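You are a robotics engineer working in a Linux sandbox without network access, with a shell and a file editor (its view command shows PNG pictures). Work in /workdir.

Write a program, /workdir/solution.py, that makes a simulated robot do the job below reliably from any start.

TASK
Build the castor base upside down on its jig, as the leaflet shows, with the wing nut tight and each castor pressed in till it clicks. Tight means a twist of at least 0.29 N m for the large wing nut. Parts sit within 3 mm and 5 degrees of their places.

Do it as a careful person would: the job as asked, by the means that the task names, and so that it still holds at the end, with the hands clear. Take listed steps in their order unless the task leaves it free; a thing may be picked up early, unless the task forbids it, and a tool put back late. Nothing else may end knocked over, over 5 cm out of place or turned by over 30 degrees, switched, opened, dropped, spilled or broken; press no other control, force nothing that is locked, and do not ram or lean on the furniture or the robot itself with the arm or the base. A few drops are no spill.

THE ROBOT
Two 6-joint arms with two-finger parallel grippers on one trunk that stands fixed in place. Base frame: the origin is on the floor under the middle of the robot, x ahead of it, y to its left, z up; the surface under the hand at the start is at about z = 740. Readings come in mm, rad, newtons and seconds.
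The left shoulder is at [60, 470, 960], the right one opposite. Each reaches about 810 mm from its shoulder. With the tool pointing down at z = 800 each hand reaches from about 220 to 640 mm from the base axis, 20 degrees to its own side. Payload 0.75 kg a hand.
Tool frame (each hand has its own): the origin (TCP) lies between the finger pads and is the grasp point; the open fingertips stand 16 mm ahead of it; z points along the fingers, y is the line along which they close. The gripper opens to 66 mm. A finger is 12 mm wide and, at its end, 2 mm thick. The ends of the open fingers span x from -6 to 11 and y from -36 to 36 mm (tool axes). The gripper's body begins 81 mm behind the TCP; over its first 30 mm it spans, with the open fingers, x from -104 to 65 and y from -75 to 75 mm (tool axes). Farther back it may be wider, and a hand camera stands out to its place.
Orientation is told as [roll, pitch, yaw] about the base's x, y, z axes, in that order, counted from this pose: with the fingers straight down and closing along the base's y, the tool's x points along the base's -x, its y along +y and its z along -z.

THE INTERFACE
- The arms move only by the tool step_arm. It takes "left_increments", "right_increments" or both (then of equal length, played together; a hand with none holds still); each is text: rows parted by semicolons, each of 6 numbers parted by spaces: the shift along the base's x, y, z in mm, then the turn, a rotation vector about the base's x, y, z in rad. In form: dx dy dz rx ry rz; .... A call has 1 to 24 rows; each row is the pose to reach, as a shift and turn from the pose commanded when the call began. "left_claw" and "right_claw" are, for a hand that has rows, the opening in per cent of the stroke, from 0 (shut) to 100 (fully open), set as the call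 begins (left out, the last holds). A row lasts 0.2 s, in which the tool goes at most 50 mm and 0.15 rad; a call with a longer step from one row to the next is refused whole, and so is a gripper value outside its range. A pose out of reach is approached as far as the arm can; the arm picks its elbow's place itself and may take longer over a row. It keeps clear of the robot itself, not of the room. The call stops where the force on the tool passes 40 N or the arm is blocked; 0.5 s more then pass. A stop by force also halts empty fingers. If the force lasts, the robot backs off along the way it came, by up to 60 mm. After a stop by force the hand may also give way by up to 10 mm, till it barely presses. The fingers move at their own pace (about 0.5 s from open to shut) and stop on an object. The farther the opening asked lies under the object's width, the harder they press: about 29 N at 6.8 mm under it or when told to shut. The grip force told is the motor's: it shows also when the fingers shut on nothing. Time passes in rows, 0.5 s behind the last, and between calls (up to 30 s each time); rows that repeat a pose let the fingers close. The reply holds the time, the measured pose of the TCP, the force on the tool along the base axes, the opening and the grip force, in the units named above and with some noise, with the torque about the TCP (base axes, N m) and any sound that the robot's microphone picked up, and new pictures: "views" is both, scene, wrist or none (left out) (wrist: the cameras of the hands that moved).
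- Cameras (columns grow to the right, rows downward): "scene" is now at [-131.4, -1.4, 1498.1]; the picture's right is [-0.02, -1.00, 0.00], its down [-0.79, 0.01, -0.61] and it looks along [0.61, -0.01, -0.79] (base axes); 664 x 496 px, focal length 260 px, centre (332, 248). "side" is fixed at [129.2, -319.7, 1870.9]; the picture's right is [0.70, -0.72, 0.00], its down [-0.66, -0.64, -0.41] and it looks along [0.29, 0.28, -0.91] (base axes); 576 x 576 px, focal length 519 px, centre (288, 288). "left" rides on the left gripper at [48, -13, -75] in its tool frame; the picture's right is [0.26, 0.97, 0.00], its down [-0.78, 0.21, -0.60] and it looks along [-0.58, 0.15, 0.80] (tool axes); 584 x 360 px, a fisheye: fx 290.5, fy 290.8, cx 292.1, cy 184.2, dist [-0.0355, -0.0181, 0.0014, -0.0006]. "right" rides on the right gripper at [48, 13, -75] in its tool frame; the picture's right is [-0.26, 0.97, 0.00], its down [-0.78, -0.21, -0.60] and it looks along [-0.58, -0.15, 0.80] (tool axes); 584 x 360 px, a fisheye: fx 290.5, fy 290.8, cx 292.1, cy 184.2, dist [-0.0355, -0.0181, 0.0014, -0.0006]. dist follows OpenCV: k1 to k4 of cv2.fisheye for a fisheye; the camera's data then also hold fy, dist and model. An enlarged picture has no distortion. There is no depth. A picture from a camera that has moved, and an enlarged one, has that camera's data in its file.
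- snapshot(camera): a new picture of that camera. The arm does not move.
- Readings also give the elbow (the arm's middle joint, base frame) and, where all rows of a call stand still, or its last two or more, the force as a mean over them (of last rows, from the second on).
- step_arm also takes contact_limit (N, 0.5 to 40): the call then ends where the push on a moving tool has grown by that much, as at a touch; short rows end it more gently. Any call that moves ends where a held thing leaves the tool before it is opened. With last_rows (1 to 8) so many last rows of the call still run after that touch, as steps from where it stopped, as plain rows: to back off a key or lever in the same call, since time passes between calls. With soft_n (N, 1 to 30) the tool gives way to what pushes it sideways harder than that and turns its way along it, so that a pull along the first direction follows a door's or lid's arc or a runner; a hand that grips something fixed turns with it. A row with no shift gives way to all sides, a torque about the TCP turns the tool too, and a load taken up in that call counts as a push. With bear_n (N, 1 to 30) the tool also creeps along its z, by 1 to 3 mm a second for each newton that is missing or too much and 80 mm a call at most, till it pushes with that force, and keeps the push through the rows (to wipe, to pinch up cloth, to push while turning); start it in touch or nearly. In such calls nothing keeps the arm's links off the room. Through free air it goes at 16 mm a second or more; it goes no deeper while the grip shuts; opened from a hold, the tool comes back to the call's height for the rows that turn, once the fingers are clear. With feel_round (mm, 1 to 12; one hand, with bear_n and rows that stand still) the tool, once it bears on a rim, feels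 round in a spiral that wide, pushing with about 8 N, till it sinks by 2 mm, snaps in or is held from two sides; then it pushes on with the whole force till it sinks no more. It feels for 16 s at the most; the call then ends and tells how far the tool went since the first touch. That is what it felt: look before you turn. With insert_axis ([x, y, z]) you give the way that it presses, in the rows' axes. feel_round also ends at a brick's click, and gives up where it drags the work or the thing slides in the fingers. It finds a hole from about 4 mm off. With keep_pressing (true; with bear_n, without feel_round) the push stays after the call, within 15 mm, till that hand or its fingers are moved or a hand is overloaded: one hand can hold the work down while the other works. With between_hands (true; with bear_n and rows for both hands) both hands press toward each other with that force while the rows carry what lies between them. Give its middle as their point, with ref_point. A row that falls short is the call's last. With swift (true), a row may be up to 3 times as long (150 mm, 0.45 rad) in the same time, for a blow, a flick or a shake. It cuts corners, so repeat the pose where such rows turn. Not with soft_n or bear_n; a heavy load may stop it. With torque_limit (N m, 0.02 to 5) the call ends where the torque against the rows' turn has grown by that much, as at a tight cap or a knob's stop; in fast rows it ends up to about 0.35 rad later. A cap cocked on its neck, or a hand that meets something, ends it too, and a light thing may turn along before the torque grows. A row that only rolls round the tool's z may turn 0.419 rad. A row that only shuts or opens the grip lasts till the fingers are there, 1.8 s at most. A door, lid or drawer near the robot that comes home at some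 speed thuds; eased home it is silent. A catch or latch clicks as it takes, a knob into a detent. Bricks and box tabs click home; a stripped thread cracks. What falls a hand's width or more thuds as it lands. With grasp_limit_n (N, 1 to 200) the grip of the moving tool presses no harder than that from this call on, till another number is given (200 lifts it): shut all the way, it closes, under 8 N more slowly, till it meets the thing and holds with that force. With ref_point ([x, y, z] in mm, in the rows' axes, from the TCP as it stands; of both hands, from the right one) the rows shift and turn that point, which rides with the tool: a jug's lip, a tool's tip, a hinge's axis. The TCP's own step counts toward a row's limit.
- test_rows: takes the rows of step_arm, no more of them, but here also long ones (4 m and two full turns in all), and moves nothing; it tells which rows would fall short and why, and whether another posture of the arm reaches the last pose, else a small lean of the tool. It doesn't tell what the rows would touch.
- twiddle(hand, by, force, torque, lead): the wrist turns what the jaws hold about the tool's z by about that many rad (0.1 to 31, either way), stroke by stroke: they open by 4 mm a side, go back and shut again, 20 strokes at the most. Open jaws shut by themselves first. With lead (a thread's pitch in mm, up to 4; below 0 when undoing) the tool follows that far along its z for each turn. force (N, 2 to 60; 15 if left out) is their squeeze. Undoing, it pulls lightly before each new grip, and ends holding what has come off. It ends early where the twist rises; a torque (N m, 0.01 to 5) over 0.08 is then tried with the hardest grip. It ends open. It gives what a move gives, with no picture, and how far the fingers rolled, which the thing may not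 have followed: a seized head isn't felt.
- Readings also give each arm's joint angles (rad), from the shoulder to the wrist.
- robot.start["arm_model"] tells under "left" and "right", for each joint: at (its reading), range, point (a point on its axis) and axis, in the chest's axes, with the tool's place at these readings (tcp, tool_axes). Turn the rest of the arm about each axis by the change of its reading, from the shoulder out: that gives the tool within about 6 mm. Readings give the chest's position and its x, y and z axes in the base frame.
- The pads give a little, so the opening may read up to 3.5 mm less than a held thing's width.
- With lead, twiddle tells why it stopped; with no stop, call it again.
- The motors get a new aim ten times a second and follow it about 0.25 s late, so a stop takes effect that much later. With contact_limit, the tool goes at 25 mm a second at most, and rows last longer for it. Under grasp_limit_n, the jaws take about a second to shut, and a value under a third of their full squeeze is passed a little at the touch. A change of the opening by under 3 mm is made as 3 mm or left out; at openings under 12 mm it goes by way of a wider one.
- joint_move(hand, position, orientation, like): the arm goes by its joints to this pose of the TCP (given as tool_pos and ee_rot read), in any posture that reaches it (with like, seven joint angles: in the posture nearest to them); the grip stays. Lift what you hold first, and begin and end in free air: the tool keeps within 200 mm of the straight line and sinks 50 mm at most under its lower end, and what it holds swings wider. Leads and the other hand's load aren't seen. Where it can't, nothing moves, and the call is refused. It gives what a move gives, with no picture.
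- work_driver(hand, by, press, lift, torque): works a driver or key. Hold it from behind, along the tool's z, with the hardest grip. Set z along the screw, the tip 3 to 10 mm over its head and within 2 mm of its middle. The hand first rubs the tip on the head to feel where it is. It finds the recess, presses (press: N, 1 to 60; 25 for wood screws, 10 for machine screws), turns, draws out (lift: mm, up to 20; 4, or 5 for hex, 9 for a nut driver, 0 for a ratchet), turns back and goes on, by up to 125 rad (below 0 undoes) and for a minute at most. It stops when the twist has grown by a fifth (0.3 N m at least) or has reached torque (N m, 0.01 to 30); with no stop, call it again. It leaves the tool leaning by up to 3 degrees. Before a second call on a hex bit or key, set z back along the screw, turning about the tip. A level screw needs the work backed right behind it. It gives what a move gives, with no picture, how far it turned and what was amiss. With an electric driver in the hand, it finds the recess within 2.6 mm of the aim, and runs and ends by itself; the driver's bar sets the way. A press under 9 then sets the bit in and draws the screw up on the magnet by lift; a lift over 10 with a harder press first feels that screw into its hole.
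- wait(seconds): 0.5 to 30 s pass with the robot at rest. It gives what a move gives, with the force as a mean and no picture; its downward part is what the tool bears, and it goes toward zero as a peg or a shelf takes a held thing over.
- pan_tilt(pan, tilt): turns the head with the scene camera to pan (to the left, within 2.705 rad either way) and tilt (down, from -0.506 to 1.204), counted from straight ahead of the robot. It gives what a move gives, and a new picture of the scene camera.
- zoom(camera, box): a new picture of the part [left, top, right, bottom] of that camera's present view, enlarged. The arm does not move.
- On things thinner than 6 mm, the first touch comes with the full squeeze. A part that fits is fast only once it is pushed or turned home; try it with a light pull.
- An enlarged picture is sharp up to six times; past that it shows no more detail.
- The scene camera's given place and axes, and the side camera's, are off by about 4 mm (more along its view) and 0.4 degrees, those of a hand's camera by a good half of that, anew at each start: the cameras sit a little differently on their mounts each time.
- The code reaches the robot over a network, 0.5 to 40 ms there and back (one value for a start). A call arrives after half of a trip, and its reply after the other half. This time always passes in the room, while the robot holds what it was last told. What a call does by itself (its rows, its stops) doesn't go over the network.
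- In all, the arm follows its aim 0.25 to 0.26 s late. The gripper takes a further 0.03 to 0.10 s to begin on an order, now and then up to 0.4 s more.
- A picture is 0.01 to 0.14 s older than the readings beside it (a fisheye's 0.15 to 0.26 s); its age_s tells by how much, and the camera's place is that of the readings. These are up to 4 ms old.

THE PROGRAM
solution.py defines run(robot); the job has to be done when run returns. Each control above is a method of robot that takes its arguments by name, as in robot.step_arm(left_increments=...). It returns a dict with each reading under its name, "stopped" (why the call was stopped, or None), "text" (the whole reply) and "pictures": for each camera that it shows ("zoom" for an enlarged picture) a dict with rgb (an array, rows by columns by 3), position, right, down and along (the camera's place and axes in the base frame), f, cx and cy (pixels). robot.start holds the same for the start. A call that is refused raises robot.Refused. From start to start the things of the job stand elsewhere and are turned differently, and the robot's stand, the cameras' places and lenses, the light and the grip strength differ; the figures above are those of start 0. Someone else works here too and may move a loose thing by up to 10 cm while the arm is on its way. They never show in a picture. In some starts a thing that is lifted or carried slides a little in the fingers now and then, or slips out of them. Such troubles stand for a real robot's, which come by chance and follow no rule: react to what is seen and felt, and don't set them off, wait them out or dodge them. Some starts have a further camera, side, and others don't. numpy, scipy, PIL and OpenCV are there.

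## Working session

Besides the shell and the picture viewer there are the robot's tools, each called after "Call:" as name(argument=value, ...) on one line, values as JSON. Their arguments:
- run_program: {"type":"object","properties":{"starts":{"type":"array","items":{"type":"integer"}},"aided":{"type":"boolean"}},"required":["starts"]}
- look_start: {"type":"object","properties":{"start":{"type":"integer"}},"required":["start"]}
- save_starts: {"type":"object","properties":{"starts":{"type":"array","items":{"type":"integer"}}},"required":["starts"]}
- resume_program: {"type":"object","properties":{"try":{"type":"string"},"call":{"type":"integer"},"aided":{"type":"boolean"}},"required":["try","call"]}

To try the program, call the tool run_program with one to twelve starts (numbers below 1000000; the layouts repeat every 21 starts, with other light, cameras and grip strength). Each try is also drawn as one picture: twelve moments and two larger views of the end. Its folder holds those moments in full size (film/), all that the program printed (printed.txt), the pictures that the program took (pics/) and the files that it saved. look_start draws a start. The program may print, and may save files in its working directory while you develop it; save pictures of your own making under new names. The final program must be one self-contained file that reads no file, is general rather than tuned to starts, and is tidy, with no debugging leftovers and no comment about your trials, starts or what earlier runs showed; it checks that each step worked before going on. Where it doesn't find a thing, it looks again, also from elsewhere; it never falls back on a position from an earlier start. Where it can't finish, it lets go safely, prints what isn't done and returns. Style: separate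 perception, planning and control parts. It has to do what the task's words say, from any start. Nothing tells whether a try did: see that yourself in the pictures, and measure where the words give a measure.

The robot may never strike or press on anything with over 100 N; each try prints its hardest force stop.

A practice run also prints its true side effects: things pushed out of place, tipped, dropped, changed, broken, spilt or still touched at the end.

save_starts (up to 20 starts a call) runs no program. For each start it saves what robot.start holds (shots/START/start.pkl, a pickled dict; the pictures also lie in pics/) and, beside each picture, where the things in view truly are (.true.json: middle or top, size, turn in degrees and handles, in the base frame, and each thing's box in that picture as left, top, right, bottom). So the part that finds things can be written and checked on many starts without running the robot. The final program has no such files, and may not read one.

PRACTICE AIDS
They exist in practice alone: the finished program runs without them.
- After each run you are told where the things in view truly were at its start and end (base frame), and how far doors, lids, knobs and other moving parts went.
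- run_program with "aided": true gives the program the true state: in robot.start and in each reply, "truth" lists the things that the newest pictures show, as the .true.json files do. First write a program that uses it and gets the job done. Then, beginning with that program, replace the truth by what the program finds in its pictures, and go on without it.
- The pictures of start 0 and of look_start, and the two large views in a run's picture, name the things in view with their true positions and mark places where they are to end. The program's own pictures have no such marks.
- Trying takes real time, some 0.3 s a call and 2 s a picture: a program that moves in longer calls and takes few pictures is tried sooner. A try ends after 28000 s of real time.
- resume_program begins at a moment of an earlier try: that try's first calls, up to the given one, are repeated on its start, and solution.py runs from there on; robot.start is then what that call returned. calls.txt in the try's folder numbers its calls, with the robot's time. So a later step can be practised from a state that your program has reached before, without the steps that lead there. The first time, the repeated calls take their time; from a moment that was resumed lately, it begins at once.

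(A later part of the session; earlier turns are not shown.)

```bash
cd /workdir; cat src/40_arm.py src/90_job.py
```

```text
# ======================================================================================
# Control
# ======================================================================================

class Trouble(Exception):
    """A step that did not go as planned."""


class Stopped(Trouble):
    """A move that the robot ended early."""


class Mislaid(Trouble):
    """A part that is not where it was thought to be."""

    def __init__(self, body):
        super().__init__(f"the {body.shape.name} is not where it was")
        self.body = body


class Replan(Trouble):
    """A step that has to be planned anew from what a closer look has shown."""


class Arm:
    """One arm: where it truly is, and how its soft joints are brought where they should be."""

    PLAY = np.array([0.12, 0.8, 0.45, 0.2, 0.3, 0.25]) * DEG     # a joint trails its aim by this
    GIVE = np.array([0, 2, 1, 3, 2, 0]) * 1e-3 * DEG            # sag for each mm of lever
    STROKE = 66.0

    def __init__(self, rig, side):
        self.rig, self.side = rig, side
        start = rig.robot.start
        self.chain = Chain(start["arm_model"][side], start["chest position"])
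        self.read(start)
        self.mount = inverse(self.chain.reading(self.q)) @ View(start["pictures"][side]).told
        self.bias = np.zeros(6)                     # where the joints rest, beyond their sag
        self.aim = self.q - self.sag(self.q)        # the joint angles that were last commanded
        self.synced = False                         # whether those are known, not just guessed
        self.load = None

    def read(self, reply):
        side = self.side
        axes = Rotation.from_euler("xyz", reply[side + "_ee_rot"]).as_matrix() @ DOWN
        coarse = np.array(reply[side + "_joint angles"])[Chain.JOINTS]
        fine = self.chain.angles(frame(axes, reply[side + "_tool_pos"]))
        self.q = fine if abs(fine - coarse).max() < 0.02 else coarse
        self.opening = reply[side + "_grip_width"]

    @property
    def pose(self):
        return self.chain.forward(self.q)

    def points(self, *openings):
        """Points all over the hand and its load, in the tool's frame."""
        points = hand_points(self.chain, self.opening, *openings)
        return np.r_[points, apply(self.load.held, self.load.shape.cloud)] if self.load else points

    def sag(self, q):
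        return self.bias - self.chain.jacobian(q)[2] * self.GIVE

    def send(self, aims, opening=None):
        """Commands a row for each set of joint angles."""
        options = {} if opening is None else {self.side + "_claw": float(min(100 * opening / self.STROKE, 100))}
        for first in range(0, len(aims), 24):
            chunk, origin = aims[first:first + 24], self.chain.reading(self.aim)
            rows = [difference(self.chain.reading(aim), origin) for aim in chunk]
            options[self.side + "_increments"] = "; ".join(
                " ".join(f"{value:.5f}" for value in row) for row in rows)
            reply = self.rig.call("step_arm", **options)
            if reply["stopped"] or "out of reach" in reply["text"]:
                self.lose_aim()
                raise Stopped(f"the {self.side} arm stopped: {reply['stopped'] or 'out of reach'}")
            self.aim = chunk[-1]

    def lose_aim(self):
        """Takes up from the readings, after the robot has changed the commanded pose itself."""
        self.aim, self.synced = self.q - self.sag(self.q), False

    def sync(self, q=None):
        """Commands a pose outright, in free air, so that the steps from it are known again."""
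        q = self.q if q is None else q
        aim = q - self.sag(q)
        pose = self.chain.reading(aim)
        angles = Rotation.from_matrix(pose[:3, :3] @ DOWN).as_euler("xyz")
        reply = self.rig.call("joint_move", hand=self.side, position=pose[:3, 3].tolist(),
                              orientation=angles.tolist(), like=np.insert(aim, 2, 0).tolist())
        self.aim, self.synced = aim, True
        if reply["stopped"] or abs(self.q - q).max() > 0.1:
            self.lose_aim()

    def follow(self, path, opening=None, rest=0, free=True):
        """Takes the joints along a list of angles, leading each by what its friction holds back.

        rest is the number of rows to stand still after that; free says that the hand ends in
        free air, where the way the joints trail tells how far they sag.
        """
        aims = [self.aim]
        held, way = self.q.copy(), np.zeros(6)
        lead = np.clip(self.aim - self.q + self.sag(self.q), -self.PLAY, self.PLAY)
        for goal in path:
            way = np.where(abs(goal - held) > 0.04 * DEG, np.sign(goal - held), 0)
            held, lead = np.where(way, goal, held), np.where(way, way * self.PLAY, lead * 0.5)
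            aims += self.rows_between(aims[-1], goal - self.sag(goal) + lead)
        self.send(aims[1:] + aims[-1:] * rest, opening)
        if free:
            trailing = self.aim - self.q + self.sag(self.q)
            expected = np.where(way, way * self.PLAY, np.clip(trailing, -self.PLAY, self.PLAY))
            step = np.clip((expected - trailing) * 0.55, -0.4 * DEG, 0.4 * DEG)
            self.bias = np.clip(self.bias + step, -2 * DEG, 2 * DEG)

    def rows_between(self, old, new):
        """Aims from old to new, so many that no row is too long."""
        count = 1
        while True:
            aims = np.linspace(old, new, count + 1)
            poses = self.chain.reading(aims)
            steps = np.array([difference(a, b) for a, b in zip(poses[1:], poses)])
            excess = max(np.linalg.norm(steps[:, :3], axis=1).max() / 48,
                         np.linalg.norm(steps[:, 3:], axis=1).max() / 0.145,
                         abs(new - old).max() / count / 0.25)
            if excess <= 1:
                return list(aims[1:])
            count = max(count + 1, int(count * excess))

    def line(self, goal, pace=30.0, **options):
        """Takes the tool straight to a pose, by pace in each row."""
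        start = self.pose
        step = difference(goal, start)
        count = max(1, math.ceil(max(norm(step[:3]) / pace, norm(step[3:]) / 0.11)))
        self.trace([blend(start, goal, (k + 1) / count) for k in range(count)], **options)

    def trace(self, poses, **options):
        path = self.chain.solve(np.array(poses))
        if not self.chain.allows(path, -0.04).all() or abs(np.diff([self.q, *path], axis=0)).max() > 1.5:
            raise Trouble(f"a move of the {self.side} arm is out of reach")
        self.follow(path, **options)

    def settle(self, goal, across=0.6, along=1.5, lean=0.6 * DEG, tries=5, point=(0, 0, 0)):
        """Nudges the joints till a point of the tool is at its place in the goal."""
        for count in range(tries + 1):
            miss = apply(goal, point) - apply(self.pose, point)
            if (norm(miss[:2]) < across and abs(miss[2]) < along
                    and norm(difference(goal, self.pose)[3:]) < lean):
                return True
            if count < tries:
                self.follow([self.q + self.nudge(goal, point, across, along, lean)])
        return False

    def nudge(self, goal, point, across, along, lean):
        """The joints' step toward a goal, leaving alone those that need not move."""
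        pose, jacobian = self.pose, self.chain.jacobian(self.q)
        jacobian[:3] += np.cross(jacobian[3:].T, pose[:3, :3] @ point).T
        miss = np.r_[apply(goal, point) - apply(pose, point), difference(goal, pose)[3:]]
        scale = 1 / np.array([across, across, along, lean, lean, lean])
        jacobian, miss = jacobian * scale[:, None], miss * scale
        jitter = np.linalg.norm(jacobian * self.PLAY * 0.3, axis=0) ** 2
        best, least = np.zeros(6), math.inf
        for moving in map(np.array, itertools.product((False, True), repeat=6)):
            if moving.any():
                step = np.zeros(6)
                step[moving] = np.linalg.lstsq(jacobian[:, moving], miss, rcond=None)[0]
                cost = norm(jacobian @ step - miss) ** 2 + jitter[moving].sum() * 0.3
                if cost < least and abs(step).max() < 0.3:
                    best, least = step, cost
        return best

    def press(self, goal, point, force):
        """Aims so far beyond a pose that a point of the tool, held up there, bears straight down."""
        q = self.chain.solve(goal)
        jacobian = self.chain.jacobian(q)
        torques = -force * (jacobian[2] + np.cross(jacobian[3:].T, goal[:3, :3] @ point)[:, 2]) / 1000
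        aim = q - self.sag(q) + torques / Chain.STIFFNESS + np.clip(torques / Chain.STIFFNESS, -self.PLAY, self.PLAY)
        self.send([*np.linspace(self.aim, aim, 4)[1:], aim])

    def relax(self):
        """Stops bearing on what the hand touches."""
        self.follow([self.q], free=False)

    def roll(self, angle, opening=None):
        """Rolls the hand to an angle about the tool's z, once the fingers are at an opening."""
        aim = np.r_[self.aim[:5], angle * self.chain.signs[5]]
        aims = np.linspace(self.aim, aim, 2 + int(abs(aim - self.aim)[5] / 0.4))[1:]
        self.send([self.aim] * (3 if opening else 0) + list(aims), opening)

    @property
    def rolled(self):
        """The roll that was commanded, and the one that was reached."""
        return self.aim[5] * self.chain.signs[5], self.q[5] * self.chain.signs[5]

    def grip(self, opening):
        self.send([self.aim] * 2, opening)

    def fingers(self):
        """The fingers as bodies in the tool's frame."""
        return [Body(shift(0, side * self.opening / 2, 0), shape=FINGERS[side]) for side in (1, -1)]

    def picture(self, points=None):
        """An enlarged picture from the hand's camera that takes in some points, or the fingers."""
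        camera, box = self.pose @ self.mount, np.array([[92.0, 0.0], [492.0, 360.0]])
        if points is not None:
            lens, local = self.rig.robot.start["pictures"][self.side], apply(inverse(camera), points)
            pixels = unit(local[:, :2]) * np.arccos(unit(local)[:, 2:]) * lens["f"] * 0.985
            pixels += [lens["cx"], lens["cy"]]
            middle = (pixels.min(0) + pixels.max(0)) / 2
            size = np.array(np.shape(lens["rgb"])[1::-1])
            half = np.minimum(np.maximum(np.ptp(pixels, axis=0) / 2, 55), [200, size[1] / 2])
            middle = np.clip(middle, half, size - half)
            box = np.array([middle - half, middle + half])
        reply = self.rig.call("zoom", camera=self.side, box=box.ravel().round(1).tolist())
        view = View(reply["pictures"]["zoom"], Body(camera))
        view.covers = [(b.shape, inverse(self.mount) @ b.pose, True) for b in self.fingers()]
        return view


class Rig:
    """The robot: both arms and the head."""

    def __init__(self, robot):
        self.robot, self.head, self.snaps = robot, None, 0
        self.arms = [Arm(self, "left"), Arm(self, "right")]

    def call(self, control, **arguments):
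        try:
            reply = getattr(self.robot, control)(**arguments)
        except self.robot.Refused as refusal:
            raise Trouble(f"{control} was refused: {refusal}") from refusal
        if "left_tool_pos" in reply:
            self.snaps += str(reply.get("heard")).count("snap")
            for arm in self.arms:
                arm.read(reply)
        return reply

    def head_view(self):
        """One sharp picture of all the work top, out of enlarged parts of the head's."""
        self.head = self.head or View(self.call("pan_tilt", pan=0, tilt=0.85)["pictures"]["scene"])
        pixels = self.head.project([*itertools.product((220, 900), (-760, 620), [TABLE]), (970, 0, TABLE + 270)])
        low, high = np.maximum(pixels.min(0), 0), np.minimum(pixels.max(0), self.head.size)
        tile = self.head.size / min(6, 1500 / self.head.f)
        firsts = map(np.linspace, low, high - tile, np.ceil((high - low) / tile).astype(int))
        return View(stitch([self.call("zoom", camera="scene", box=np.r_[first, first + tile].tolist())["pictures"]["zoom"]
                            for first in map(np.array, itertools.product(*firsts))]))


# ======================================================================================
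# The job
# ======================================================================================

class Job:
    """Works through the leaflet, one checked step at a time."""

    STEPS, TROUBLES = 120, 20       # after so many the job is given up

    def __init__(self, rig):
        self.rig = rig
        for arm in rig.arms:
            arm.sync()
            arm.follow([arm.chain.solve(park_pose(arm.chain))], arm.STROKE)
        hub = find_hub(rig.head_view()) or find_hub(rig.head_view())
        if hub is None:
            raise Trouble("the hub on its jig is not to be seen")
        self.worker = Worker(rig, Scene(hub))
        self.worker.calibrate()
        self.scene, self.planner = self.worker.scene, self.worker.planner
        self.scene.start()
        self.surveyed = None        # the stage in which the head last looked over the work top
        self.steps = self.troubles = 0
        self.upset = False

    def run(self):
        while self.steps < self.STEPS and self.troubles < self.TROUBLES:
            self.steps += 1
            try:
                if not self.step():
                    return
            except Replan:
                continue
            except Mislaid as mislaid:
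                self.planner.hints.append(mislaid.body.centre)
                self.surveyed = None
            except Trouble as trouble:
                print(f"Trying again: {trouble}.")
                self.troubles, self.upset, self.surveyed = self.troubles + 1, True, None

    def step(self):
        """Does the next thing that is to be done; tells whether there was any."""
        scene, worker = self.scene, self.worker
        shape = scene.next_shape()
        stage = {BUSH: "bushes", CASTOR: "castors", None: "end"}.get(shape, "base")
        if self.upset:
            worker.recover()
            self.upset = False
        elif (NUT, 0) in scene.fitted and not scene.tight and self.surveyed:
            worker.tighten()
        elif self.surveyed != stage:
            worker.survey()
            self.surveyed = stage
        elif shape is not None:
            return self.fit_one(shape)
        elif abs(scene.turned) > 2.5 * DEG:
            self.turn_hub(-scene.turned)
        else:
            worker.park()
            return False
        return True

    def fit_one(self, shape):
        """Takes a step toward fitting one part of a kind; tells whether any such part was found."""
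        scene, planner = self.scene, self.planner
        bodies = self.find(shape)
        if not bodies:
            return False
        sitting = [body for body in bodies if scene.slot_near(body) is not None]
        blocking = scene.in_the_way() if shape is LEG else []
        others = [body for body in blocking if body not in bodies]
        if sitting:
            self.carry_out(planner.fitting_move(sitting), shape)
        elif others:
            self.clear(others[0])
        elif angle := planner.hub_turn(bodies):
            self.turn_hub(angle)
        else:
            self.carry_out(planner.fitting_move(blocking or bodies), shape)
        return True

    def find(self, shape):
        """The loose parts of a kind. If none is known, the hands' cameras search the work top."""
        for point in self.planner.search_points():
            if any(body.shape is shape for body in self.scene.loose):
                break
            self.worker.inspect(point)
        return [body for body in self.scene.loose if body.shape is shape]

    def turn_hub(self, angle):
        blocking = [body for body in self.scene.in_the_way() if self.scene.slot_near(body) is None]
        if blocking:
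            self.clear(blocking[0])
        else:
            self.worker.turn_hub(angle)

    def clear(self, body):
        self.carry_out(self.planner.clearing_move(body) or self.planner.freeing_move([body]), body.shape)

    def carry_out(self, move, shape):
        if move is None:
            raise Trouble(f"no way was found to take the {shape.name}")
        self.worker.carry_out(move)

    def undone(self):
        """What is still to do, in words."""
        counts = {shape.name: len(self.scene.empty(shape)) for shape in FITTINGS}
        return ([f"{count} x {name} not fitted" for name, count in counts.items() if count]
                + ["wing nut not tight"] * (not self.scene.tight))

    def stand_down(self):
        """Leaves the hands empty and clear of the work."""
        for _ in range(3):
            with contextlib.suppress(Trouble):
                self.worker.recover()
                self.worker.park()
                return


def run(robot):
    try:
        job = Job(Rig(robot))
    except Trouble as trouble:
        print(f"Nothing is built: {trouble}.")
        return
    job.run()
    job.stand_down()
    print("Not done: " + "; ".join(job.undone()) + "." if job.undone() else "The castor base is built.")
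```

```bash
cd /workdir; cat src/41_work.py
```

```text
def field(point, half):
    """The corners of a cube round a point, for a picture to take in."""
    return point + half * np.array(list(itertools.product((-1, 1), repeat=3)))


class Worker:
    """The skills: moving about, looking, taking, putting down, seating and turning the hub."""

    def __init__(self, rig, scene):
        self.rig, self.scene = rig, scene
        self.observer, self.planner = Observer(scene), Planner(scene, rig.arms)

    def travel(self, arm, pose, opening=None, rest=0):
        """Takes a hand through free air to a pose."""
        points = arm.points() if opening is None else arm.points(opening)
        q = arm.chain.solve(pose)
        route = Space(self.scene).route(arm.chain, arm.q, q, points) if arm.chain.allows(q, -0.03) else None
        if route is None:
            raise Trouble(f"the {arm.side} arm has no free way to where it is needed")
        arm.follow(route, opening, rest)

    def park(self, but=None):
        for arm in self.rig.arms:
            pose = park_pose(arm.chain)
            if arm is not but and norm(difference(pose, arm.pose)[:3]) > 50:
                self.travel(arm, pose)

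    def look_from(self, arm, tool, opening=None):
        """Brings a hand to where its camera has a good view of what it would grip at a tool pose."""
        pose = look_pose(tool)
        clearance = Space(self.scene).clearance(pose, arm.points(opening or arm.opening))
        self.travel(arm, raised(pose, float(np.clip(6 - clearance, 0, 60))), opening, rest=2)

    def picture_of(self, arm, body):
        return arm.picture(apply(body.pose, body.shape.corners(22)))

    def calibrate(self):
        """Looks at the hub from some sides with each hand, to learn how the arms truly stand."""
        hub, calibration = self.scene.hub, Calibration(self.rig.arms, self.scene.hub)
        for arm in self.rig.arms:
            found = 0
            for view in ((0, 55, 240), (40, 45, 230), (0, 58, 240, 69), (-40, 45, 230), (0, 58, 240, -69),
                         (20, 38, 270), (-20, 38, 270), (0, 45, 300)):
                pose = view_pose(arm, self.scene.centre + 50 * EZ, *view)
                if found < 5 and arm.chain.allows(arm.chain.solve(pose), 0.05):
                    self.travel(arm, pose, arm.STROKE, rest=2)
                    picture = arm.picture()
                    if mount := find_mount(picture, arm.mount, arm.fingers()):
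                        calibration.add(arm, mount, False)
                    if find_camera(picture, hub, 0.05 if found else 0.2):
                        calibration.add(arm, picture.camera, True)
                        calibration.solve()
                        found += 1
            self.park()
            if found < 3:
                raise Trouble(f"the {arm.side} hand's camera does not find the hub")

    def survey(self):
        self.park()
        self.observer.overview(self.rig.head_view())

    def inspect(self, point):
        """Looks for loose parts round a point, with the camera of the nearer hand."""
        arm = min(self.rig.arms, key=lambda arm: norm(point - arm.chain.shoulder))
        space = Space(self.scene)
        for view in itertools.product((0, 35, -35), (70, 58, 82, 46), (260, 320)):
            pose = view_pose(arm, point, *view)
            if arm.chain.allows(arm.chain.solve(pose), 0.05) and space.clearance(pose, arm.points()) > space.GAP:
                self.park(but=arm)
                self.travel(arm, pose, arm.STROKE, rest=2)
                self.observer.close_view(arm.picture())
                return

    def sight(self, move):
        """Looks closely at a move's part; gives the number of the grip to take it with, and the picture."""
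        arm, body, grips = move.arm, move.body, GRIPS[move.body.shape]
        grip = self.planner.grip_for(move, 0.15)
        self.park(but=arm)
        for _ in range(3):
            self.look_from(arm, body.pose @ grips.poses[grip], grips.openings[grip])
            view = self.picture_of(arm, body)
            if not self.observer.refine(view, body):
                self.scene.loose.remove(body)
                raise Mislaid(body)
            grip = self.planner.grip_for(move, 1.0)
            if grip is None:
                raise Replan
            if abs(arm.chain.solve(look_pose(body.pose @ grips.poses[grip])) - arm.q).max() < 0.6:
                break
        return grip, view

    def reach(self, arm, tool, opening):
        """Brings the open fingers down round what they are to grip."""
        over = Space(self.scene).above(tool, hand_points(arm.chain, opening))
        self.travel(arm, over, opening)
        arm.settle(over, 1.5, 5.0, 1.5 * DEG, tries=2)
        arm.line(tool, pace=10)
        if difference(tool, arm.pose)[2] < -7:
            raise Trouble("the fingers met something on their way down")
        arm.settle(tool, 0.9, 1.1, 1.5 * DEG, tries=3)

    def grasp(self, arm, body, grip):
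        grips = GRIPS[body.shape]
        self.reach(arm, body.pose @ grips.poses[grip], grips.openings[grip])
        arm.grip(0)
        if not -4.5 < arm.opening - grips.widths[grip] < 3:
            raise Trouble(f"the fingers did not close on the {body.shape.name} as planned")
        held = inverse(arm.pose) @ body.pose
        held = shift(0, -(held @ grips.poses[grip])[1, 3], 0) @ held
        self.scene.loose.remove(body)
        arm.load = Load(body.shape, held, grips.widths[grip], grips.openings[grip], grips.presses[grip])

    def lift(self, arm):
        arm.trace([raised(arm.pose, height) for height in (4, 9, 18, 32)])
        self.check_grip(arm)

    def check_grip(self, arm):
        if arm.opening < arm.load.width - 8:
            raise Trouble(f"the {arm.load.shape.name} has slipped out of the fingers")

    def look_at_load(self, arm, around=np.zeros((0, 3))):
        """Fits the held part anew; gives the picture, which takes in some more points, and the part's body."""
        self.check_grip(arm)
        load = arm.load
        cloud = apply(load.held, load.shape.cloud)
        view = arm.picture(np.r_[around, apply(arm.pose, cloud[np.linalg.norm(cloud, axis=1) < 65]),
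                                 field(apply(arm.pose, PAD), 22)])
        body = self.observer.find_load(view, arm.pose, load)
        return view, body or Body(arm.pose @ load.held, shape=load.shape)

    def release(self, arm, expected):
        """Lets go and looks where the part has come to rest; gives the picture and the part's body."""
        load, tool = arm.load, arm.pose
        arm.relax()
        arm.grip(load.opening)
        arm.load, body = None, Body(expected, shape=load.shape)
        self.scene.loose.append(body)
        self.look_from(arm, tool)
        view = self.picture_of(arm, body)
        if not self.observer.find_released(view, body):
            self.scene.loose.remove(body)
            raise Mislaid(body)
        return view, body

    def put_down(self, arm, staging=None):
        """Puts the held part on a free place of the work top."""
        load = arm.load
        staging = staging or self.planner.staging(Body(arm.pose @ load.held, shape=load.shape))
        for _ in range(3):
            place, held = staging.best(Space(self.scene), arm, load), load.held
            if place is None:
                raise Trouble(f"there is no free place for the {load.shape.name}")
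            self.travel(arm, raised(place, 25) @ inverse(held), rest=2)
            self.look_at_load(arm)
            if norm(difference(load.held, held)[3:]) < 8 * DEG:
                break
        tool = place @ inverse(load.held)
        arm.line(raised(tool, 6), pace=10)
        arm.settle(raised(tool, 5), 3.0, 1.5, 1.0 * DEG, tries=2)
        arm.line(raised(tool, -2.5), pace=3, free=False)
        self.release(arm, place)

    def seat(self, arm):
        """Puts the held part into an empty seat, or down again if it is not held so that it can go in."""
        load, fitting = arm.load, FITTINGS[arm.load.shape]
        for _ in range(3):
            choice, held = self.planner.seat_for(arm, load), load.held
            if choice is None:
                self.put_down(arm)
                return
            insertion = Insertion(self, arm, *choice)
            self.travel(arm, insertion.tool(fitting.entry + 14), rest=2)
            insertion.look()
            if norm(difference(load.held, held)[3:]) < 8 * DEG:
                break
        insertion.enter()
        self.finish(insertion)

    def finish(self, insertion):
        """Takes a part the rest of the way into its seat, lets go and checks that it sits."""
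        arm, shape = insertion.arm, insertion.shape
        if arm.load.presses:
            clicked = insertion.press()
        else:
            clicked = False
            arm.line(insertion.tool(insertion.fitting.end), pace=6, free=False)
        view, body = self.release(arm, insertion.seat)
        slot = self.observer.seated_slot(view, body)
        if slot is None:
            raise Replan
        if clicked or shape is not CASTOR:
            self.scene.adopt(body, slot)

    def carry_out(self, move):
        """Takes a loose part to its seat or to a staging place. One that sits already is left there."""
        arm, body = move.arm, move.body
        grip, view = self.sight(move)
        slot = self.observer.seated_slot(view, body) if body.shape is self.scene.next_shape() else None
        if slot is not None and body.shape is not CASTOR:
            self.scene.adopt(body, slot)
            return
        self.planner.tried.append(body.pose @ GRIPS[body.shape].poses[grip])
        self.grasp(arm, body, grip)
        if slot is not None and arm.load.presses:
            insertion = Insertion(self, arm, slot, self.scene.seat_like(body, slot))
            insertion.look()
            self.finish(insertion)
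        else:
            self.lift(arm)
            if move.staging:
                self.put_down(arm, move.staging)
            else:
                self.seat(arm)
        self.planner.tried.pop()

    def turn_hub(self, angle):
        """Turns the hub by as much of an angle as one push on a leg can."""
        push = self.planner.push(angle)
        if push is None:
            raise Trouble("no leg is within reach to turn the hub by")
        arm, scene = push.arm, self.scene
        self.park(but=arm)
        self.travel(arm, Space(scene).above(push.start, hand_points(arm.chain, 0)), 0)
        arm.line(push.start, pace=12)
        arm.settle(push.start, 2.0, 2.0, 2 * DEG, tries=1)
        arm.line(push.path[0], pace=6)
        arm.trace(push.path[1:], rest=1, free=False)
        scene.turn_hub(push.angle)
        arm.line(arm.pose @ inverse(push.path[0]) @ blend(push.path[0], push.start, 0.6), pace=6)
        self.look_from(arm, arm.pose, 50)
        self.look_at_leg(arm, push.slot)

    def look_at_leg(self, arm, slot):
        leg = Body(self.scene.hub.pose @ seat_pose(LEG, slot), shape=LEG)
        pose = self.observer.find_leg(self.picture_of(arm, leg), leg.pose, slot)
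        if pose is None:
            raise Trouble("a fitted leg is not where it should be")
        return pose

    def tighten(self):
        """Holds a leg with one hand and runs the nut down with the other till it is tight."""
        fork = self.planner.fork()
        brace = fork and self.planner.brace(fork)
        if not brace:
            raise Trouble("the nut and a leg are not both within reach")
        helper, slot, grip = brace
        self.park(but=helper)
        self.look_from(helper, self.scene.hub.pose @ seat_pose(LEG, slot) @ grip, 60)
        self.reach(helper, self.look_at_leg(helper, slot) @ grip, 60)
        helper.grip(0)
        if abs(helper.opening - 33) > 5:
            raise Trouble("the fingers did not close on a leg's end")
        self.travel(fork.arm, fork.pose(STUD_TOP + 32), Arm.STROKE, rest=2)
        Spanner(self, fork).run()
        self.park(but=helper)
        helper.grip(60)

    def recover(self):
        """Frees the hands after a step that went wrong, and puts down what they still carry."""
        for arm in sorted(self.rig.arms, key=lambda arm: norm(arm.pose[:2, 3] - self.scene.centre[:2])):
            if arm.load and arm.opening < arm.load.width - 8:
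                arm.load = None
            if not arm.load and 5 < arm.opening < 55:
                arm.relax()
                arm.grip(arm.opening + 10)
            if way_up := Space(self.scene).climb(arm.chain, arm.q, arm.points())[1:]:
                arm.follow(way_up, free=False)
            if not arm.synced:
                arm.sync()
        for arm in self.rig.arms:
            if arm.load:
                self.put_down(arm)


class Insertion:
    """Bringing a held part into a seat, by what the hand's camera sees of both."""

    OFFSETS = np.array([(0, 0, 0), (0, 0, 0), (1, 0, 0), (-0.5, 0.9, 0), (-0.5, -0.9, 0)])     # of the tries

    def __init__(self, worker, arm, slot, seat):
        self.worker, self.arm, self.slot, self.shape = worker, arm, slot, arm.load.shape
        self.fitting = FITTINGS[self.shape]
        self.support = worker.scene.hub.pose @ support_pose(self.shape, slot)
        self.local, self.offset = inverse(self.support) @ seat, np.zeros(3)

    @property
    def seat(self):
        return self.support @ self.local

    @property
    def tip(self):
        """The part's leading end, in the tool's frame."""
        return apply(self.arm.load.held, self.fitting.tip)

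    @property
    def miss(self):
        """Where the leading end is, from where it is when the part sits."""
        return apply(self.arm.pose, self.tip) - apply(self.seat, self.fitting.tip) - self.offset

    def tool(self, height):
        return shift(self.offset + height * EZ) @ self.seat @ inverse(self.arm.load.held)

    def look(self):
        mouth = apply(self.seat, self.fitting.tip) + self.fitting.entry * EZ
        around = field(mouth, 32) if self.fitting.support is LEG else field(self.worker.scene.centre + 55 * EZ, 45)
        view, body = self.worker.look_at_load(self.arm, np.r_[around, field(mouth, 20)])
        support = self.worker.observer.find_support(view, self.shape, self.slot, self.support, [body])
        if support is not None:
            self.support = support

    def align(self):
        """Brings the leading end just over the mouth."""
        height, play = self.fitting.entry + 3.5, self.fitting.play
        self.arm.line(self.tool(height + 1), pace=8)
        for _ in range(4):
            self.arm.settle(self.tool(height), 0.75 * play, 1.8, 0.7 * DEG, tries=4, point=self.tip)
            self.arm.send([self.arm.aim])
            self.look()
            if norm(self.miss[:2]) < play and norm(difference(self.tool(height), self.arm.pose)[3:]) < 1.3 * DEG:
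                return

    def enter(self):
        """Gets the leading end into the mouth, trying again where it lands on the rim."""
        entry = self.fitting.entry
        depth = max(self.fitting.end, entry - 10)
        for offset in self.OFFSETS:
            self.offset = offset * self.fitting.play
            self.align()
            self.arm.line(self.tool(depth), pace=4, rest=1, free=False)
            self.look()
            self.offset = np.zeros(3)
            if self.miss[2] < max(entry - 4, min(entry + 0.5, 3)) and norm(self.miss[:2]) < 3:
                return
            self.arm.line(raised(self.arm.pose, entry + 6 - self.miss[2]), pace=6)
        raise Trouble(f"the {self.shape.name} does not go into its seat")

    def press(self):
        """Presses the part down, harder and harder; tells whether it clicked."""
        arm, snaps = self.arm, self.worker.rig.snaps
        arm.line(self.tool(2), pace=4, free=False)
        for force in (10, 16, 21, 25, 29, 32):
            arm.press(self.tool(0.5), self.tip, force)
            if self.worker.rig.snaps > snaps:
                return True
        return False


class Spanner:
    """Running the wing nut down by half turns, with the fingers astride it."""

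    TIGHT_LAG = 5.5 * DEG       # of the roll joint: some 0.7 N m, well over what is asked
    ASTRIDE, END = 26.0, 2.95

    def __init__(self, worker, fork):
        self.worker, self.scene, self.fork, self.arm = worker, worker.scene, fork, fork.arm
        self.level = math.inf

    def run(self):
        height = self.measure()
        for _ in range(24):
            self.lower(max(HUB_TOP + DISC_TOP + WASHER_TOP + height + 4, 87))
            firm = self.stroke(slowly=height < 0.9)
            height = self.measure()
            if firm and height < 0.5:
                self.scene.tight = True
                return
        raise Trouble("the wing nut does not come down")

    def measure(self):
        """The nut's height over the washer."""
        height = self.worker.observer.find_nut(self.arm.picture(field(self.scene.centre + 78 * EZ, 45)))
        if height is None:
            raise Trouble("the wing nut is not to be seen on the stud")
        return height

    def lower(self, level):
        if abs(level - self.level) > 2 or (level == 87 != self.level):
            self.level = level
            self.arm.line(self.fork.pose(level), pace=8)
            self.arm.settle(self.fork.pose(level), 1.0, 1.5, 1.0 * DEG, point=(0, 0, 12))

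    def stroke(self, slowly):
        """Turns the nut by up to half a turn; tells whether it came up tight."""
        arm, firm, posture = self.arm, False, self.arm.q
        arm.roll(self.fork.roll_for(self.scene.hub.pose @ self.scene.fitted[NUT, 0]))
        opening = self.ASTRIDE
        while not firm and arm.rolled[0] < self.END - 0.01:
            lag = np.subtract(*arm.rolled)
            step = (0.25 if lag < 2 * DEG else 0.12) if slowly else math.inf
            try:
                arm.roll(min(arm.rolled[0] + step, self.END), opening)
            except Stopped:
                arm.sync(np.r_[posture[:5], arm.q[5]])
            firm, opening = np.subtract(*arm.rolled) > self.TIGHT_LAG, None
        arm.roll(arm.rolled[1] - 0.2)
        arm.roll(0, arm.STROKE)
        return firm
```

```bash
cd /workdir; cat src/24_scene.py src/25_observer.py src/26_calib.py
```

```text
@dataclasses.dataclass
class Load:
    """A part in a hand, and the grip that it was taken with."""

    shape: Shape
    held: np.ndarray            # its pose in the tool's frame
    width: float
    opening: float
    presses: bool


class Scene:
    """What is known about the work top: the hub, the parts that are fitted or loose, and the rest."""

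    SWEEP = 213.0               # how far from the hub the fitted legs reach

    def __init__(self, hub):
        self.hub = hub
        self.fitted = {}        # by (shape, slot): the part's pose in the hub's frame
        self.tight = False
        self.loose, self.fixtures = [], []
        self.top = None         # the corners of the work top, as far as it was seen
        self.home = self.tall = self.ground = None
        self.start()

    def start(self):
        """Takes the hub's pose as the one that it stands at by itself."""
        self.home = heading(self.hub.pose[:, 0])
        self.tall = Relief([self.jig]).height
        self.tall[Relief.grid()[..., 0] < 205] = TABLE + 100        # the robot's own stand
        self.ground = self.tall.copy()                              # with things of unknown kind

    @property
    def centre(self):
        return self.hub.pose[:3, 3]

    @property
    def jig(self):
        return Body(shift(self.centre), shape=JIG)

    @property
    def turned(self):
        """How far the hub is turned from the way that it stood at first."""
        return wrap(heading(self.hub.pose[:, 0]) - self.home)

    def turn_hub(self, angle):
        self.hub.pose = self.hub.pose @ turn(EZ, angle)

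    def turn_toward(self, leg, slot):
        """The turn of the hub that would bring a slot's socket to that of a leg's pose."""
        return wrap(heading(apply(leg, EX * SOCKET) - self.centre) - heading(self.hub.pose[:, 0]) - slot * 72 * DEG)

    def assembly(self, without=()):
        return [self.hub] + [Body(self.hub.pose @ pose, shape=key[0])
                             for key, pose in self.fitted.items() if key not in without]

    def empty(self, shape):
        """The slots that still lack a kind of part."""
        return [slot for slot in range(FITTINGS[shape].count) if (shape, slot) not in self.fitted]

    def slot_near(self, body):
        """The empty slot that a loose part seems to sit in, or None."""
        tip = FITTINGS[body.shape].tip
        misses = {slot: apply(body.pose, tip) - apply(self.hub.pose @ seat_pose(body.shape, slot), tip)
                  for slot in self.empty(body.shape)}
        return next((slot for slot, miss in misses.items() if norm(miss[:2]) < 20 and abs(miss[2]) < 9), None)

    def seat_like(self, body, slot):
        """A slot's seat, turned about its z as a part is."""
        seat = self.hub.pose @ seat_pose(body.shape, slot)
        return seat @ turn(EZ, heading((inverse(seat) @ body.pose)[:, 0]) * (FITTINGS[body.shape].spins > 1))

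    def adopt(self, body, slot):
        """Counts a loose part as fitted."""
        self.loose.remove(body)
        self.fitted[body.shape, slot] = inverse(self.hub.pose) @ self.seat_like(body, slot)

    def next_shape(self):
        """The first kind of part in the leaflet's order that is not all in yet, or None."""
        return next((shape for shape in FITTINGS if self.empty(shape)), None)

    def missing(self):
        """How many parts of each kind are neither fitted nor known to lie somewhere."""
        return {shape: len(self.empty(shape)) - sum(body.shape is shape for body in self.loose)
                for shape in USUAL_RESTS}

    def in_the_way(self):
        """The loose parts that a fitted leg may run into."""
        clouds = [apply(body.pose, body.shape.cloud) - self.centre for body in self.loose]
        return [body for body, cloud in zip(self.loose, clouds)
                if ((np.hypot(*cloud.T[:2]) < self.SWEEP) & (cloud[:, 2] > SLOT_FLOOR - 3)).any()]

    def lying_on(self, body):
        """The loose parts that lie on or over another."""
        top, found = Relief([body]).widened(-2), []
        for other in self.loose:
            cloud = apply(other.pose, other.shape.cloud)
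            under = top[Relief.cells(cloud)]
            if other is not body and ((under > TABLE + 1) & (cloud[:, 2] > under + 1)).sum() > 2:
                if other.centre[2] > body.centre[2]:
                    found.append(other)
        return found


def spun(pose, point, angles):
    """A pose turned about the vertical through a point, by each of some angles in degrees."""
    return turned_about(pose, point, EZ, np.array(angles) * DEG)


def is_seated(body, seat, across):
    """Whether a part is down in a seat whose place is known to within across."""
    tip = FITTINGS[body.shape].tip
    miss = apply(body.pose, tip) - apply(seat, tip)
    loosely = body.shape in (NUT, CASTOR)       # these two go the last of the way later
    return (norm(miss[:2]) < across and abs(miss[2]) < (3.5 if loosely else 2.0)
            and lean(body.pose) < (7 if loosely else 3.5) * DEG)


class Observer:
    """Keeps a scene up to date from pictures."""

    def __init__(self, scene):
        self.scene, self.head = scene, None

    def overview(self, view):
        """Takes in the head's view of the whole work top."""
        scene, first = self.scene, self.head is None
        if first:
            view.camera = Body(view.told, [4, 4, 10, 0.007, 0.007, 0.007])
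            aim_camera(view, [scene.hub], 30)
            fit([(view, [scene.hub])], (8, 5, 3, 2, 1.3, 1, 1))
            self.head = Body(view.camera.pose)
        view.camera = self.head
        edges, colours = EdgeMap(view), Colours(view, scene.centre)
        if first:
            outline = cv2.convexHull(np.argwhere(colours.top)[:, ::-1].astype(np.int32))
            scene.top = view.on_level(outline[:, 0], TABLE)
        self.find_turn(edges)
        self.check_seats(view)
        within = np.array(list(itertools.product((200, 840), (-800, 700), [TABLE + 10])))
        survey = self.survey(edges, colours, outlined(view, [scene.top]) & outlined(view, [within]))
        if first:
            scene.fixtures = survey.fixtures()
        scene.loose += survey.parts(scene.missing())
        heights = self.unknown_heights(view, survey.strange(), colours.shaded)
        if first:
            scene.tall = np.maximum(scene.tall, np.where(heights > TABLE + 120, heights, 0))
        scene.ground = np.maximum(scene.tall, np.where(heights > TABLE + 120, 0, heights))

    def close_view(self, view):
        """Takes in a wide view from a hand's camera."""
        scene, edges = self.scene, EdgeMap(view)
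        if len(Colours.samples(view, scene.centre)) < 20:
            return
        fingers = silhouette(view, [Body(view.camera.pose @ pose, shape=shape) for shape, pose, _ in view.covers], 4)
        edges.blank(fingers)
        pixels = np.moveaxis(np.indices(view.size[::-1])[::-1], 0, -1)
        near = np.linalg.norm(view.on_level(pixels, TABLE) - view.camera.pose[:3, 3], axis=-1) < 420
        for body in self.survey(edges, Colours(view, scene.centre), near & ~fingers).parts(scene.missing()):
            scene.loose.append(body)
            close = np.linalg.norm(Relief.grid() - body.centre, axis=-1) < body.shape.radius + 50
            scene.ground[close] = scene.tall[close]

    def survey(self, edges, colours, region):
        """Forgets the loose parts that are gone, and gives a search of the view for new ones."""
        scene = self.scene
        scene.loose = [body for body in scene.loose if self.may_be_there(edges.view, body)]
        flat = [body for body in scene.assembly() if body.shape in (HUB, LEG, DISC)]
        rest = [body for body in scene.assembly() if body.shape not in (HUB, LEG, DISC)]
        region = region & (cv2.erode(colours.bare.astype(np.uint8), round_kernel(6)) == 0)
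        return Survey(edges, [*flat, scene.jig, *scene.fixtures], rest + scene.loose, region, colours)

    def covers(self, *without):
        """All the bodies of the scene but some loose ones and some (shape, slot)."""
        scene = self.scene
        return [scene.jig, *scene.assembly(without), *scene.fixtures,
                *(body for body in scene.loose if body not in without)]

    def may_be_there(self, view, body):
        """Whether the view shows a loose part where it was, or could not show it."""
        seen = observe(view, body.shape, body.pose, level_spread(body.pose, 2, 1, 0.02, 0.04), self.covers(body))
        return seen.support > 0.5 or seen.seen < 0.15 * len(body.shape.edges)

    def find_turn(self, edges):
        """Finds how the hub is turned, from its legs if it has any."""
        scene, view = self.scene, edges.view
        legs = {slot: pose for (shape, slot), pose in scene.fitted.items() if shape is LEG}
        turns = np.arange(-180, 180) * DEG
        hubs, still = scene.hub.pose @ turn(EZ, turns), np.zeros((1, 2), int)
        scores = [edges.scores(edges.coarse, LEG, hubs @ pose, still) for pose in legs.values()]
        scores = np.mean(scores or [edges.scores(edges.fine, HUB, hubs, still)], 0)[:, 0]
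        scene.turn_hub(turns[np.argmax(scores - 0.1 * abs(turns))])
        misses = []
        for slot, pose in legs.items():
            pose = scene.hub.pose @ pose
            leg = observe(view, LEG, pose, level_spread(pose, 3, 0.5, 0.005, 0.03), self.covers((LEG, slot)))
            if leg.support > 0.5:
                misses.append(scene.turn_toward(leg.pose, slot))
        if misses:
            scene.turn_hub(np.mean(misses))

    def check_seats(self, view):
        """Drops the fitted parts that are gone, and takes as loose those that lie in an empty seat."""
        scene, order = self.scene, list(FITTINGS)
        for shape, slot in [(shape, slot) for shape in order for slot in range(FITTINGS[shape].count)]:
            key, later = (shape, slot), order[order.index(shape) + 1:]
            if key in scene.fitted and shape is not NUT and any(other[0] in later for other in scene.fitted):
                continue
            if key in scene.fitted:
                body = self.in_seat(view, shape, slot)
                if body.support < 0.35 and body.seen > 30:
                    del scene.fitted[key]
            elif shape is scene.next_shape() and scene.missing()[shape] > 0:
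                body = self.in_seat(view, shape, slot)
                if body.support > 0.6 and all(norm(body.centre - other.centre) > 10 for other in scene.loose):
                    scene.loose.append(body)

    def in_seat(self, view, shape, slot):
        """The best fit of a part at a seat, in any turn that it may have there."""
        seat = self.scene.hub.pose @ self.scene.fitted.get((shape, slot), seat_pose(shape, slot))
        spread, covers = level_spread(seat, 2.5, 3 if shape is NUT else 1, 0.02, 0.1), self.covers((shape, slot))
        body = observe(view, shape, seat, spread, covers, 3)
        if body.support < 0.6 and shape in (NUT, CASTOR):
            body = best_of(observe(view, shape, pose, spread, covers, 5)
                           for pose in spun(seat, seat[:3, 3], range(0, 360, 20)))
        return body

    def unknown_heights(self, view, strange, shaded):
        """How high a thing may stand on each cell, if all of it is to show in the strange pixels."""
        cores = cv2.morphologyEx((strange & ~shaded).astype(np.uint8), cv2.MORPH_OPEN, round_kernel(6))
        strange = cv2.dilate(cores, np.ones((71, 71), np.uint8)) & strange
        strange = cv2.morphologyEx(strange, cv2.MORPH_OPEN, round_kernel(7))
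        strange = cv2.morphologyEx(strange, cv2.MORPH_CLOSE, round_kernel(12)) > 0
        grid, heights = Relief.grid(), np.full(Relief.SIZE, TABLE, np.float32)
        alive = Relief.within(self.scene.top, 10) & view.contains(view.project(grid))
        for rise in range(0, 300, 6):
            pixels = view.project(grid[alive] + rise * EZ)
            columns, rows = pixels.clip(0, view.size - 1).astype(int).T
            alive[alive] = strange[rows, columns]
            heights[alive] = TABLE + rise + 6
        return heights

    def refine(self, view, body):
        """Fits a loose part anew from a close picture; tells whether it is still there."""
        seen = locate(view, body.shape, spun(body.pose, body.centre, (0, 14, -14, 28, -28)),
                      level_spread(body.pose, 4, 1.5, 0.06, 0.15), self.covers(body), 12)
        if seen:
            body.pose = seen.pose
        return bool(seen)

    def find_load(self, view, tool, load):
        """Fits a held part anew, which may have slid or swung between the fingers; gives its body or None."""
        pad = inverse(load.held) @ shift(PAD)
        carry = np.kron(np.eye(2), pad[:3, :3])
        carry[:3, 3:] = np.cross(np.eye(3), pad[:3, 3]) @ pad[:3, :3]
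        spread = carry @ np.diag(np.square([2, 0.5, 2, 0.03, 0.12, 0.03])) @ carry.T
        poses = tool @ turned_about(load.held, PAD, EY, np.array([0, 8, -8, 18, -18, 30, -30]) * DEG)
        body = locate(view, load.shape, poses, spread, self.covers(), 8)
        if body:
            load.held = inverse(tool) @ body.pose
        return body

    def find_hub(self, view, pose, covers=()):
        """The hub's pose as a hand's camera sees it, or None. Its turn is kept, where it shows."""
        scene, spin = self.scene, 0.001 if (DISC, 0) in self.scene.fitted else 0.04
        hub = locate(view, HUB, spun(pose, pose[:3, 3], (0, 6, -6) if spin > 0.01 else (0,)),
                     level_spread(pose, 2, 1, 0.004, spin), [*scene.assembly()[1:], *covers], 4)
        if hub:
            scene.turn_hub(wrap(heading(hub.pose[:, 0]) - heading(scene.hub.pose[:, 0])))
        return hub and hub.pose

    def find_leg(self, view, pose, slot, covers=()):
        """A fitted leg's pose as a hand's camera sees it, or None. The hub's turn is set by it."""
        scene = self.scene
        leg = locate(view, LEG, spun(pose, scene.centre, (0, 5, -5, 10, -10)), level_spread(pose, 3, 1, 0.004, 0.03),
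                     [*scene.assembly([(LEG, slot)]), *covers], 12)
        if leg:
            scene.turn_hub(scene.turn_toward(leg.pose, slot))
        return leg and leg.pose

    def find_support(self, view, shape, slot, pose, covers=()):
        """The frame that a seat is given in, as a hand's camera sees it near a pose; or None."""
        if FITTINGS[shape].support is LEG:
            return self.find_leg(view, pose, slot, covers)
        hub = self.find_hub(view, pose @ inverse(support_pose(shape, slot)), covers)
        return None if hub is None else hub @ support_pose(shape, slot)

    def seated_slot(self, view, body):
        """The empty slot that a loose part is seen to sit in, or None."""
        slot = self.scene.slot_near(body)
        if slot is not None:
            support = self.scene.hub.pose @ support_pose(body.shape, slot)
            support = self.find_support(view, body.shape, slot, support, [body])
            if support is not None and is_seated(body, support @ FITTINGS[body.shape].seat, 3.0):
                return slot
        return None

    def find_released(self, view, body):
        """Fits a part that was let go just over its pose; tells whether it has come to rest there."""
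        poses = [raised(body.pose, height) for height in (0, 4, 10, 18)]
        seen = locate(view, body.shape, poses, level_spread(body.pose, 1.5, 4, 0.04, 0.08), self.covers(body), 5)
        if seen:
            body.pose = seen.pose
        return bool(seen) or self.refine(view, body)

    def find_nut(self, view):
        """The nut's height over the washer, or None. Its pose is kept in the scene."""
        scene = self.scene
        disc, nut = (scene.hub.pose @ scene.fitted[shape, 0] for shape in (DISC, NUT))
        seen = locate(view, DISC, [disc], level_spread(disc, 2, 1, 0.004, 0.001), [Body(nut, shape=NUT)], 3)
        if not seen:
            return None
        offset = shift(seen.pose[:3, 3] - disc[:3, 3])
        body = best_of(observe(view, NUT, pose, level_spread(nut, 0.7, 2, 0.01, 0.2), widths=(8, 5, 3, 2, 1.3, 1, 1))
                       for pose in offset @ nut @ turn(EZ, np.arange(8) * math.pi / 8))
        if body.support < 0.5:
            return None
        height = (inverse(seen.pose) @ body.pose)[2, 3]
        own = turn(EZ, heading(body.pose[:, 0]) - heading(scene.hub.pose[:, 0]))
        scene.fitted[NUT, 0] = raised(own, HUB_TOP + height)
        return height - DISC_TOP - WASHER_TOP


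def find_mount(view, mount, fingers):
    """The camera's pose in the tool's frame, from the fingers' outlines in its picture."""
    own = View.__new__(View)
    own.__dict__.update(view.__dict__, covers=[])
    own.camera = Body(mount, [2.5, 2.5, 2.5, 0.004, 0.004, 0.004])
    offset = best_offset(own, fingers, 0.06 * own.f)[0] / own.f
    own.camera.pose = mount @ shift(*(-90 * offset), 0)
    fit([(own, fingers)])
    return own.camera if min(finger.support for finger in fingers) > 0.4 else None


def find_camera(view, hub, doubt):
    """Fits the view's camera, whose aim may be off by up to doubt, to the hub on its jig."""
    told, best = view.camera.pose, (0.0, None)
    for roll in (0.0, 0.05, -0.05, 0.1, -0.1)[:1 + 2 * round(doubt / 0.1)]:
        view.camera = Body(told, [20, 20, 20, 0.1, 0.1, 0.1])
        view.camera.pose = told @ turn(EZ, roll)
        aim_camera(view, [hub], doubt * view.f)
        fit([(view, [hub])], (8, 6, 4, 3, 2, 1.3, 1, 1))
        best = max(best, (hub.support, view.camera), key=lambda pair: pair[0])
        if best[0] > 0.72:
            break
    view.camera = best[1]
    return best[0] > 0.55


class Calibration:
    """Learns how the arms truly stand, and where the hub is, from their cameras' pictures of it.

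    The unknowns of each arm are its joints' offsets, its base and its camera's mount.
    """

    ARM = [3 * DEG] * 6 + [1.5] * 3 + [0.15 * DEG] * 3 + [2.5] * 3 + [0.25 * DEG] * 3
    HUB = [15, 15, 0.1, 1e-4, 1e-4, 0.1]
    NOISE = np.diag(np.square([0.4] * 3 + [0.1 * DEG] * 3))

    def __init__(self, arms, hub):
        self.arms, self.hub, self.hub_guess = arms, hub, hub.pose.copy()
        self.mounts = [arm.mount for arm in arms]
        self.spread = np.array(self.ARM * len(arms) + self.HUB)
        self.errors = np.zeros(len(self.spread))
        self.sightings = []

    def add(self, arm, camera, of_hub):
        """Notes a fitted camera: its pose in the hub's world, or in the tool's frame."""
        seen = inverse(self.hub.pose) @ camera.pose if of_hub else camera.pose
        noise = camera.covariance + self.NOISE * (1 if of_hub else 0.5)
        self.sightings.append((arm, arm.q if of_hub else None, seen,
                               np.linalg.cholesky(np.linalg.inv(noise)).T))

    def adopt(self, errors):
        for arm, mount, own in zip(self.arms, self.mounts, errors[:-6].reshape(-1, 18)):
            shoulder = arm.chain.shoulder
            arm.chain.offsets = own[:6]
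            arm.chain.base = shift(shoulder) @ twist(own[6:12]) @ shift(-shoulder)
            arm.mount = mount @ twist(own[12:])
        self.hub.pose = self.hub_guess @ twist(errors[-6:])

    def misses(self, errors):
        self.adopt(errors)
        back = inverse(self.hub.pose)
        return np.array([weight @ untwist(inverse(seen) @ (
            arm.mount if q is None else back @ arm.chain.forward(q) @ arm.mount))
            for arm, q, seen, weight in self.sightings])

    def solve(self):
        """Adopts the errors that explain the sightings best; gives each sighting's miss."""
        for _ in range(3):
            misses = self.misses(self.errors)
            slopes = np.stack([self.misses(self.errors + step * 1e-3) - misses
                               for step in np.diag(self.spread)], -1) * 1e3
            step = np.zeros(len(self.spread))
            for count in range(4):
                left = np.linalg.norm(misses + slopes @ step, axis=1)
                trust = 1 / np.sqrt(1 + (left / 4) ** 2) if count else np.ones(len(left))
                rows = (slopes * trust[:, None, None]).reshape(-1, len(step))
                step = -np.linalg.solve(rows.T @ rows + np.eye(len(step)), self.errors / self.spread
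                                        + rows.T @ (misses * trust[:, None]).ravel())
            self.errors = self.errors + step * self.spread
        return np.linalg.norm(self.misses(self.errors), axis=1)
```

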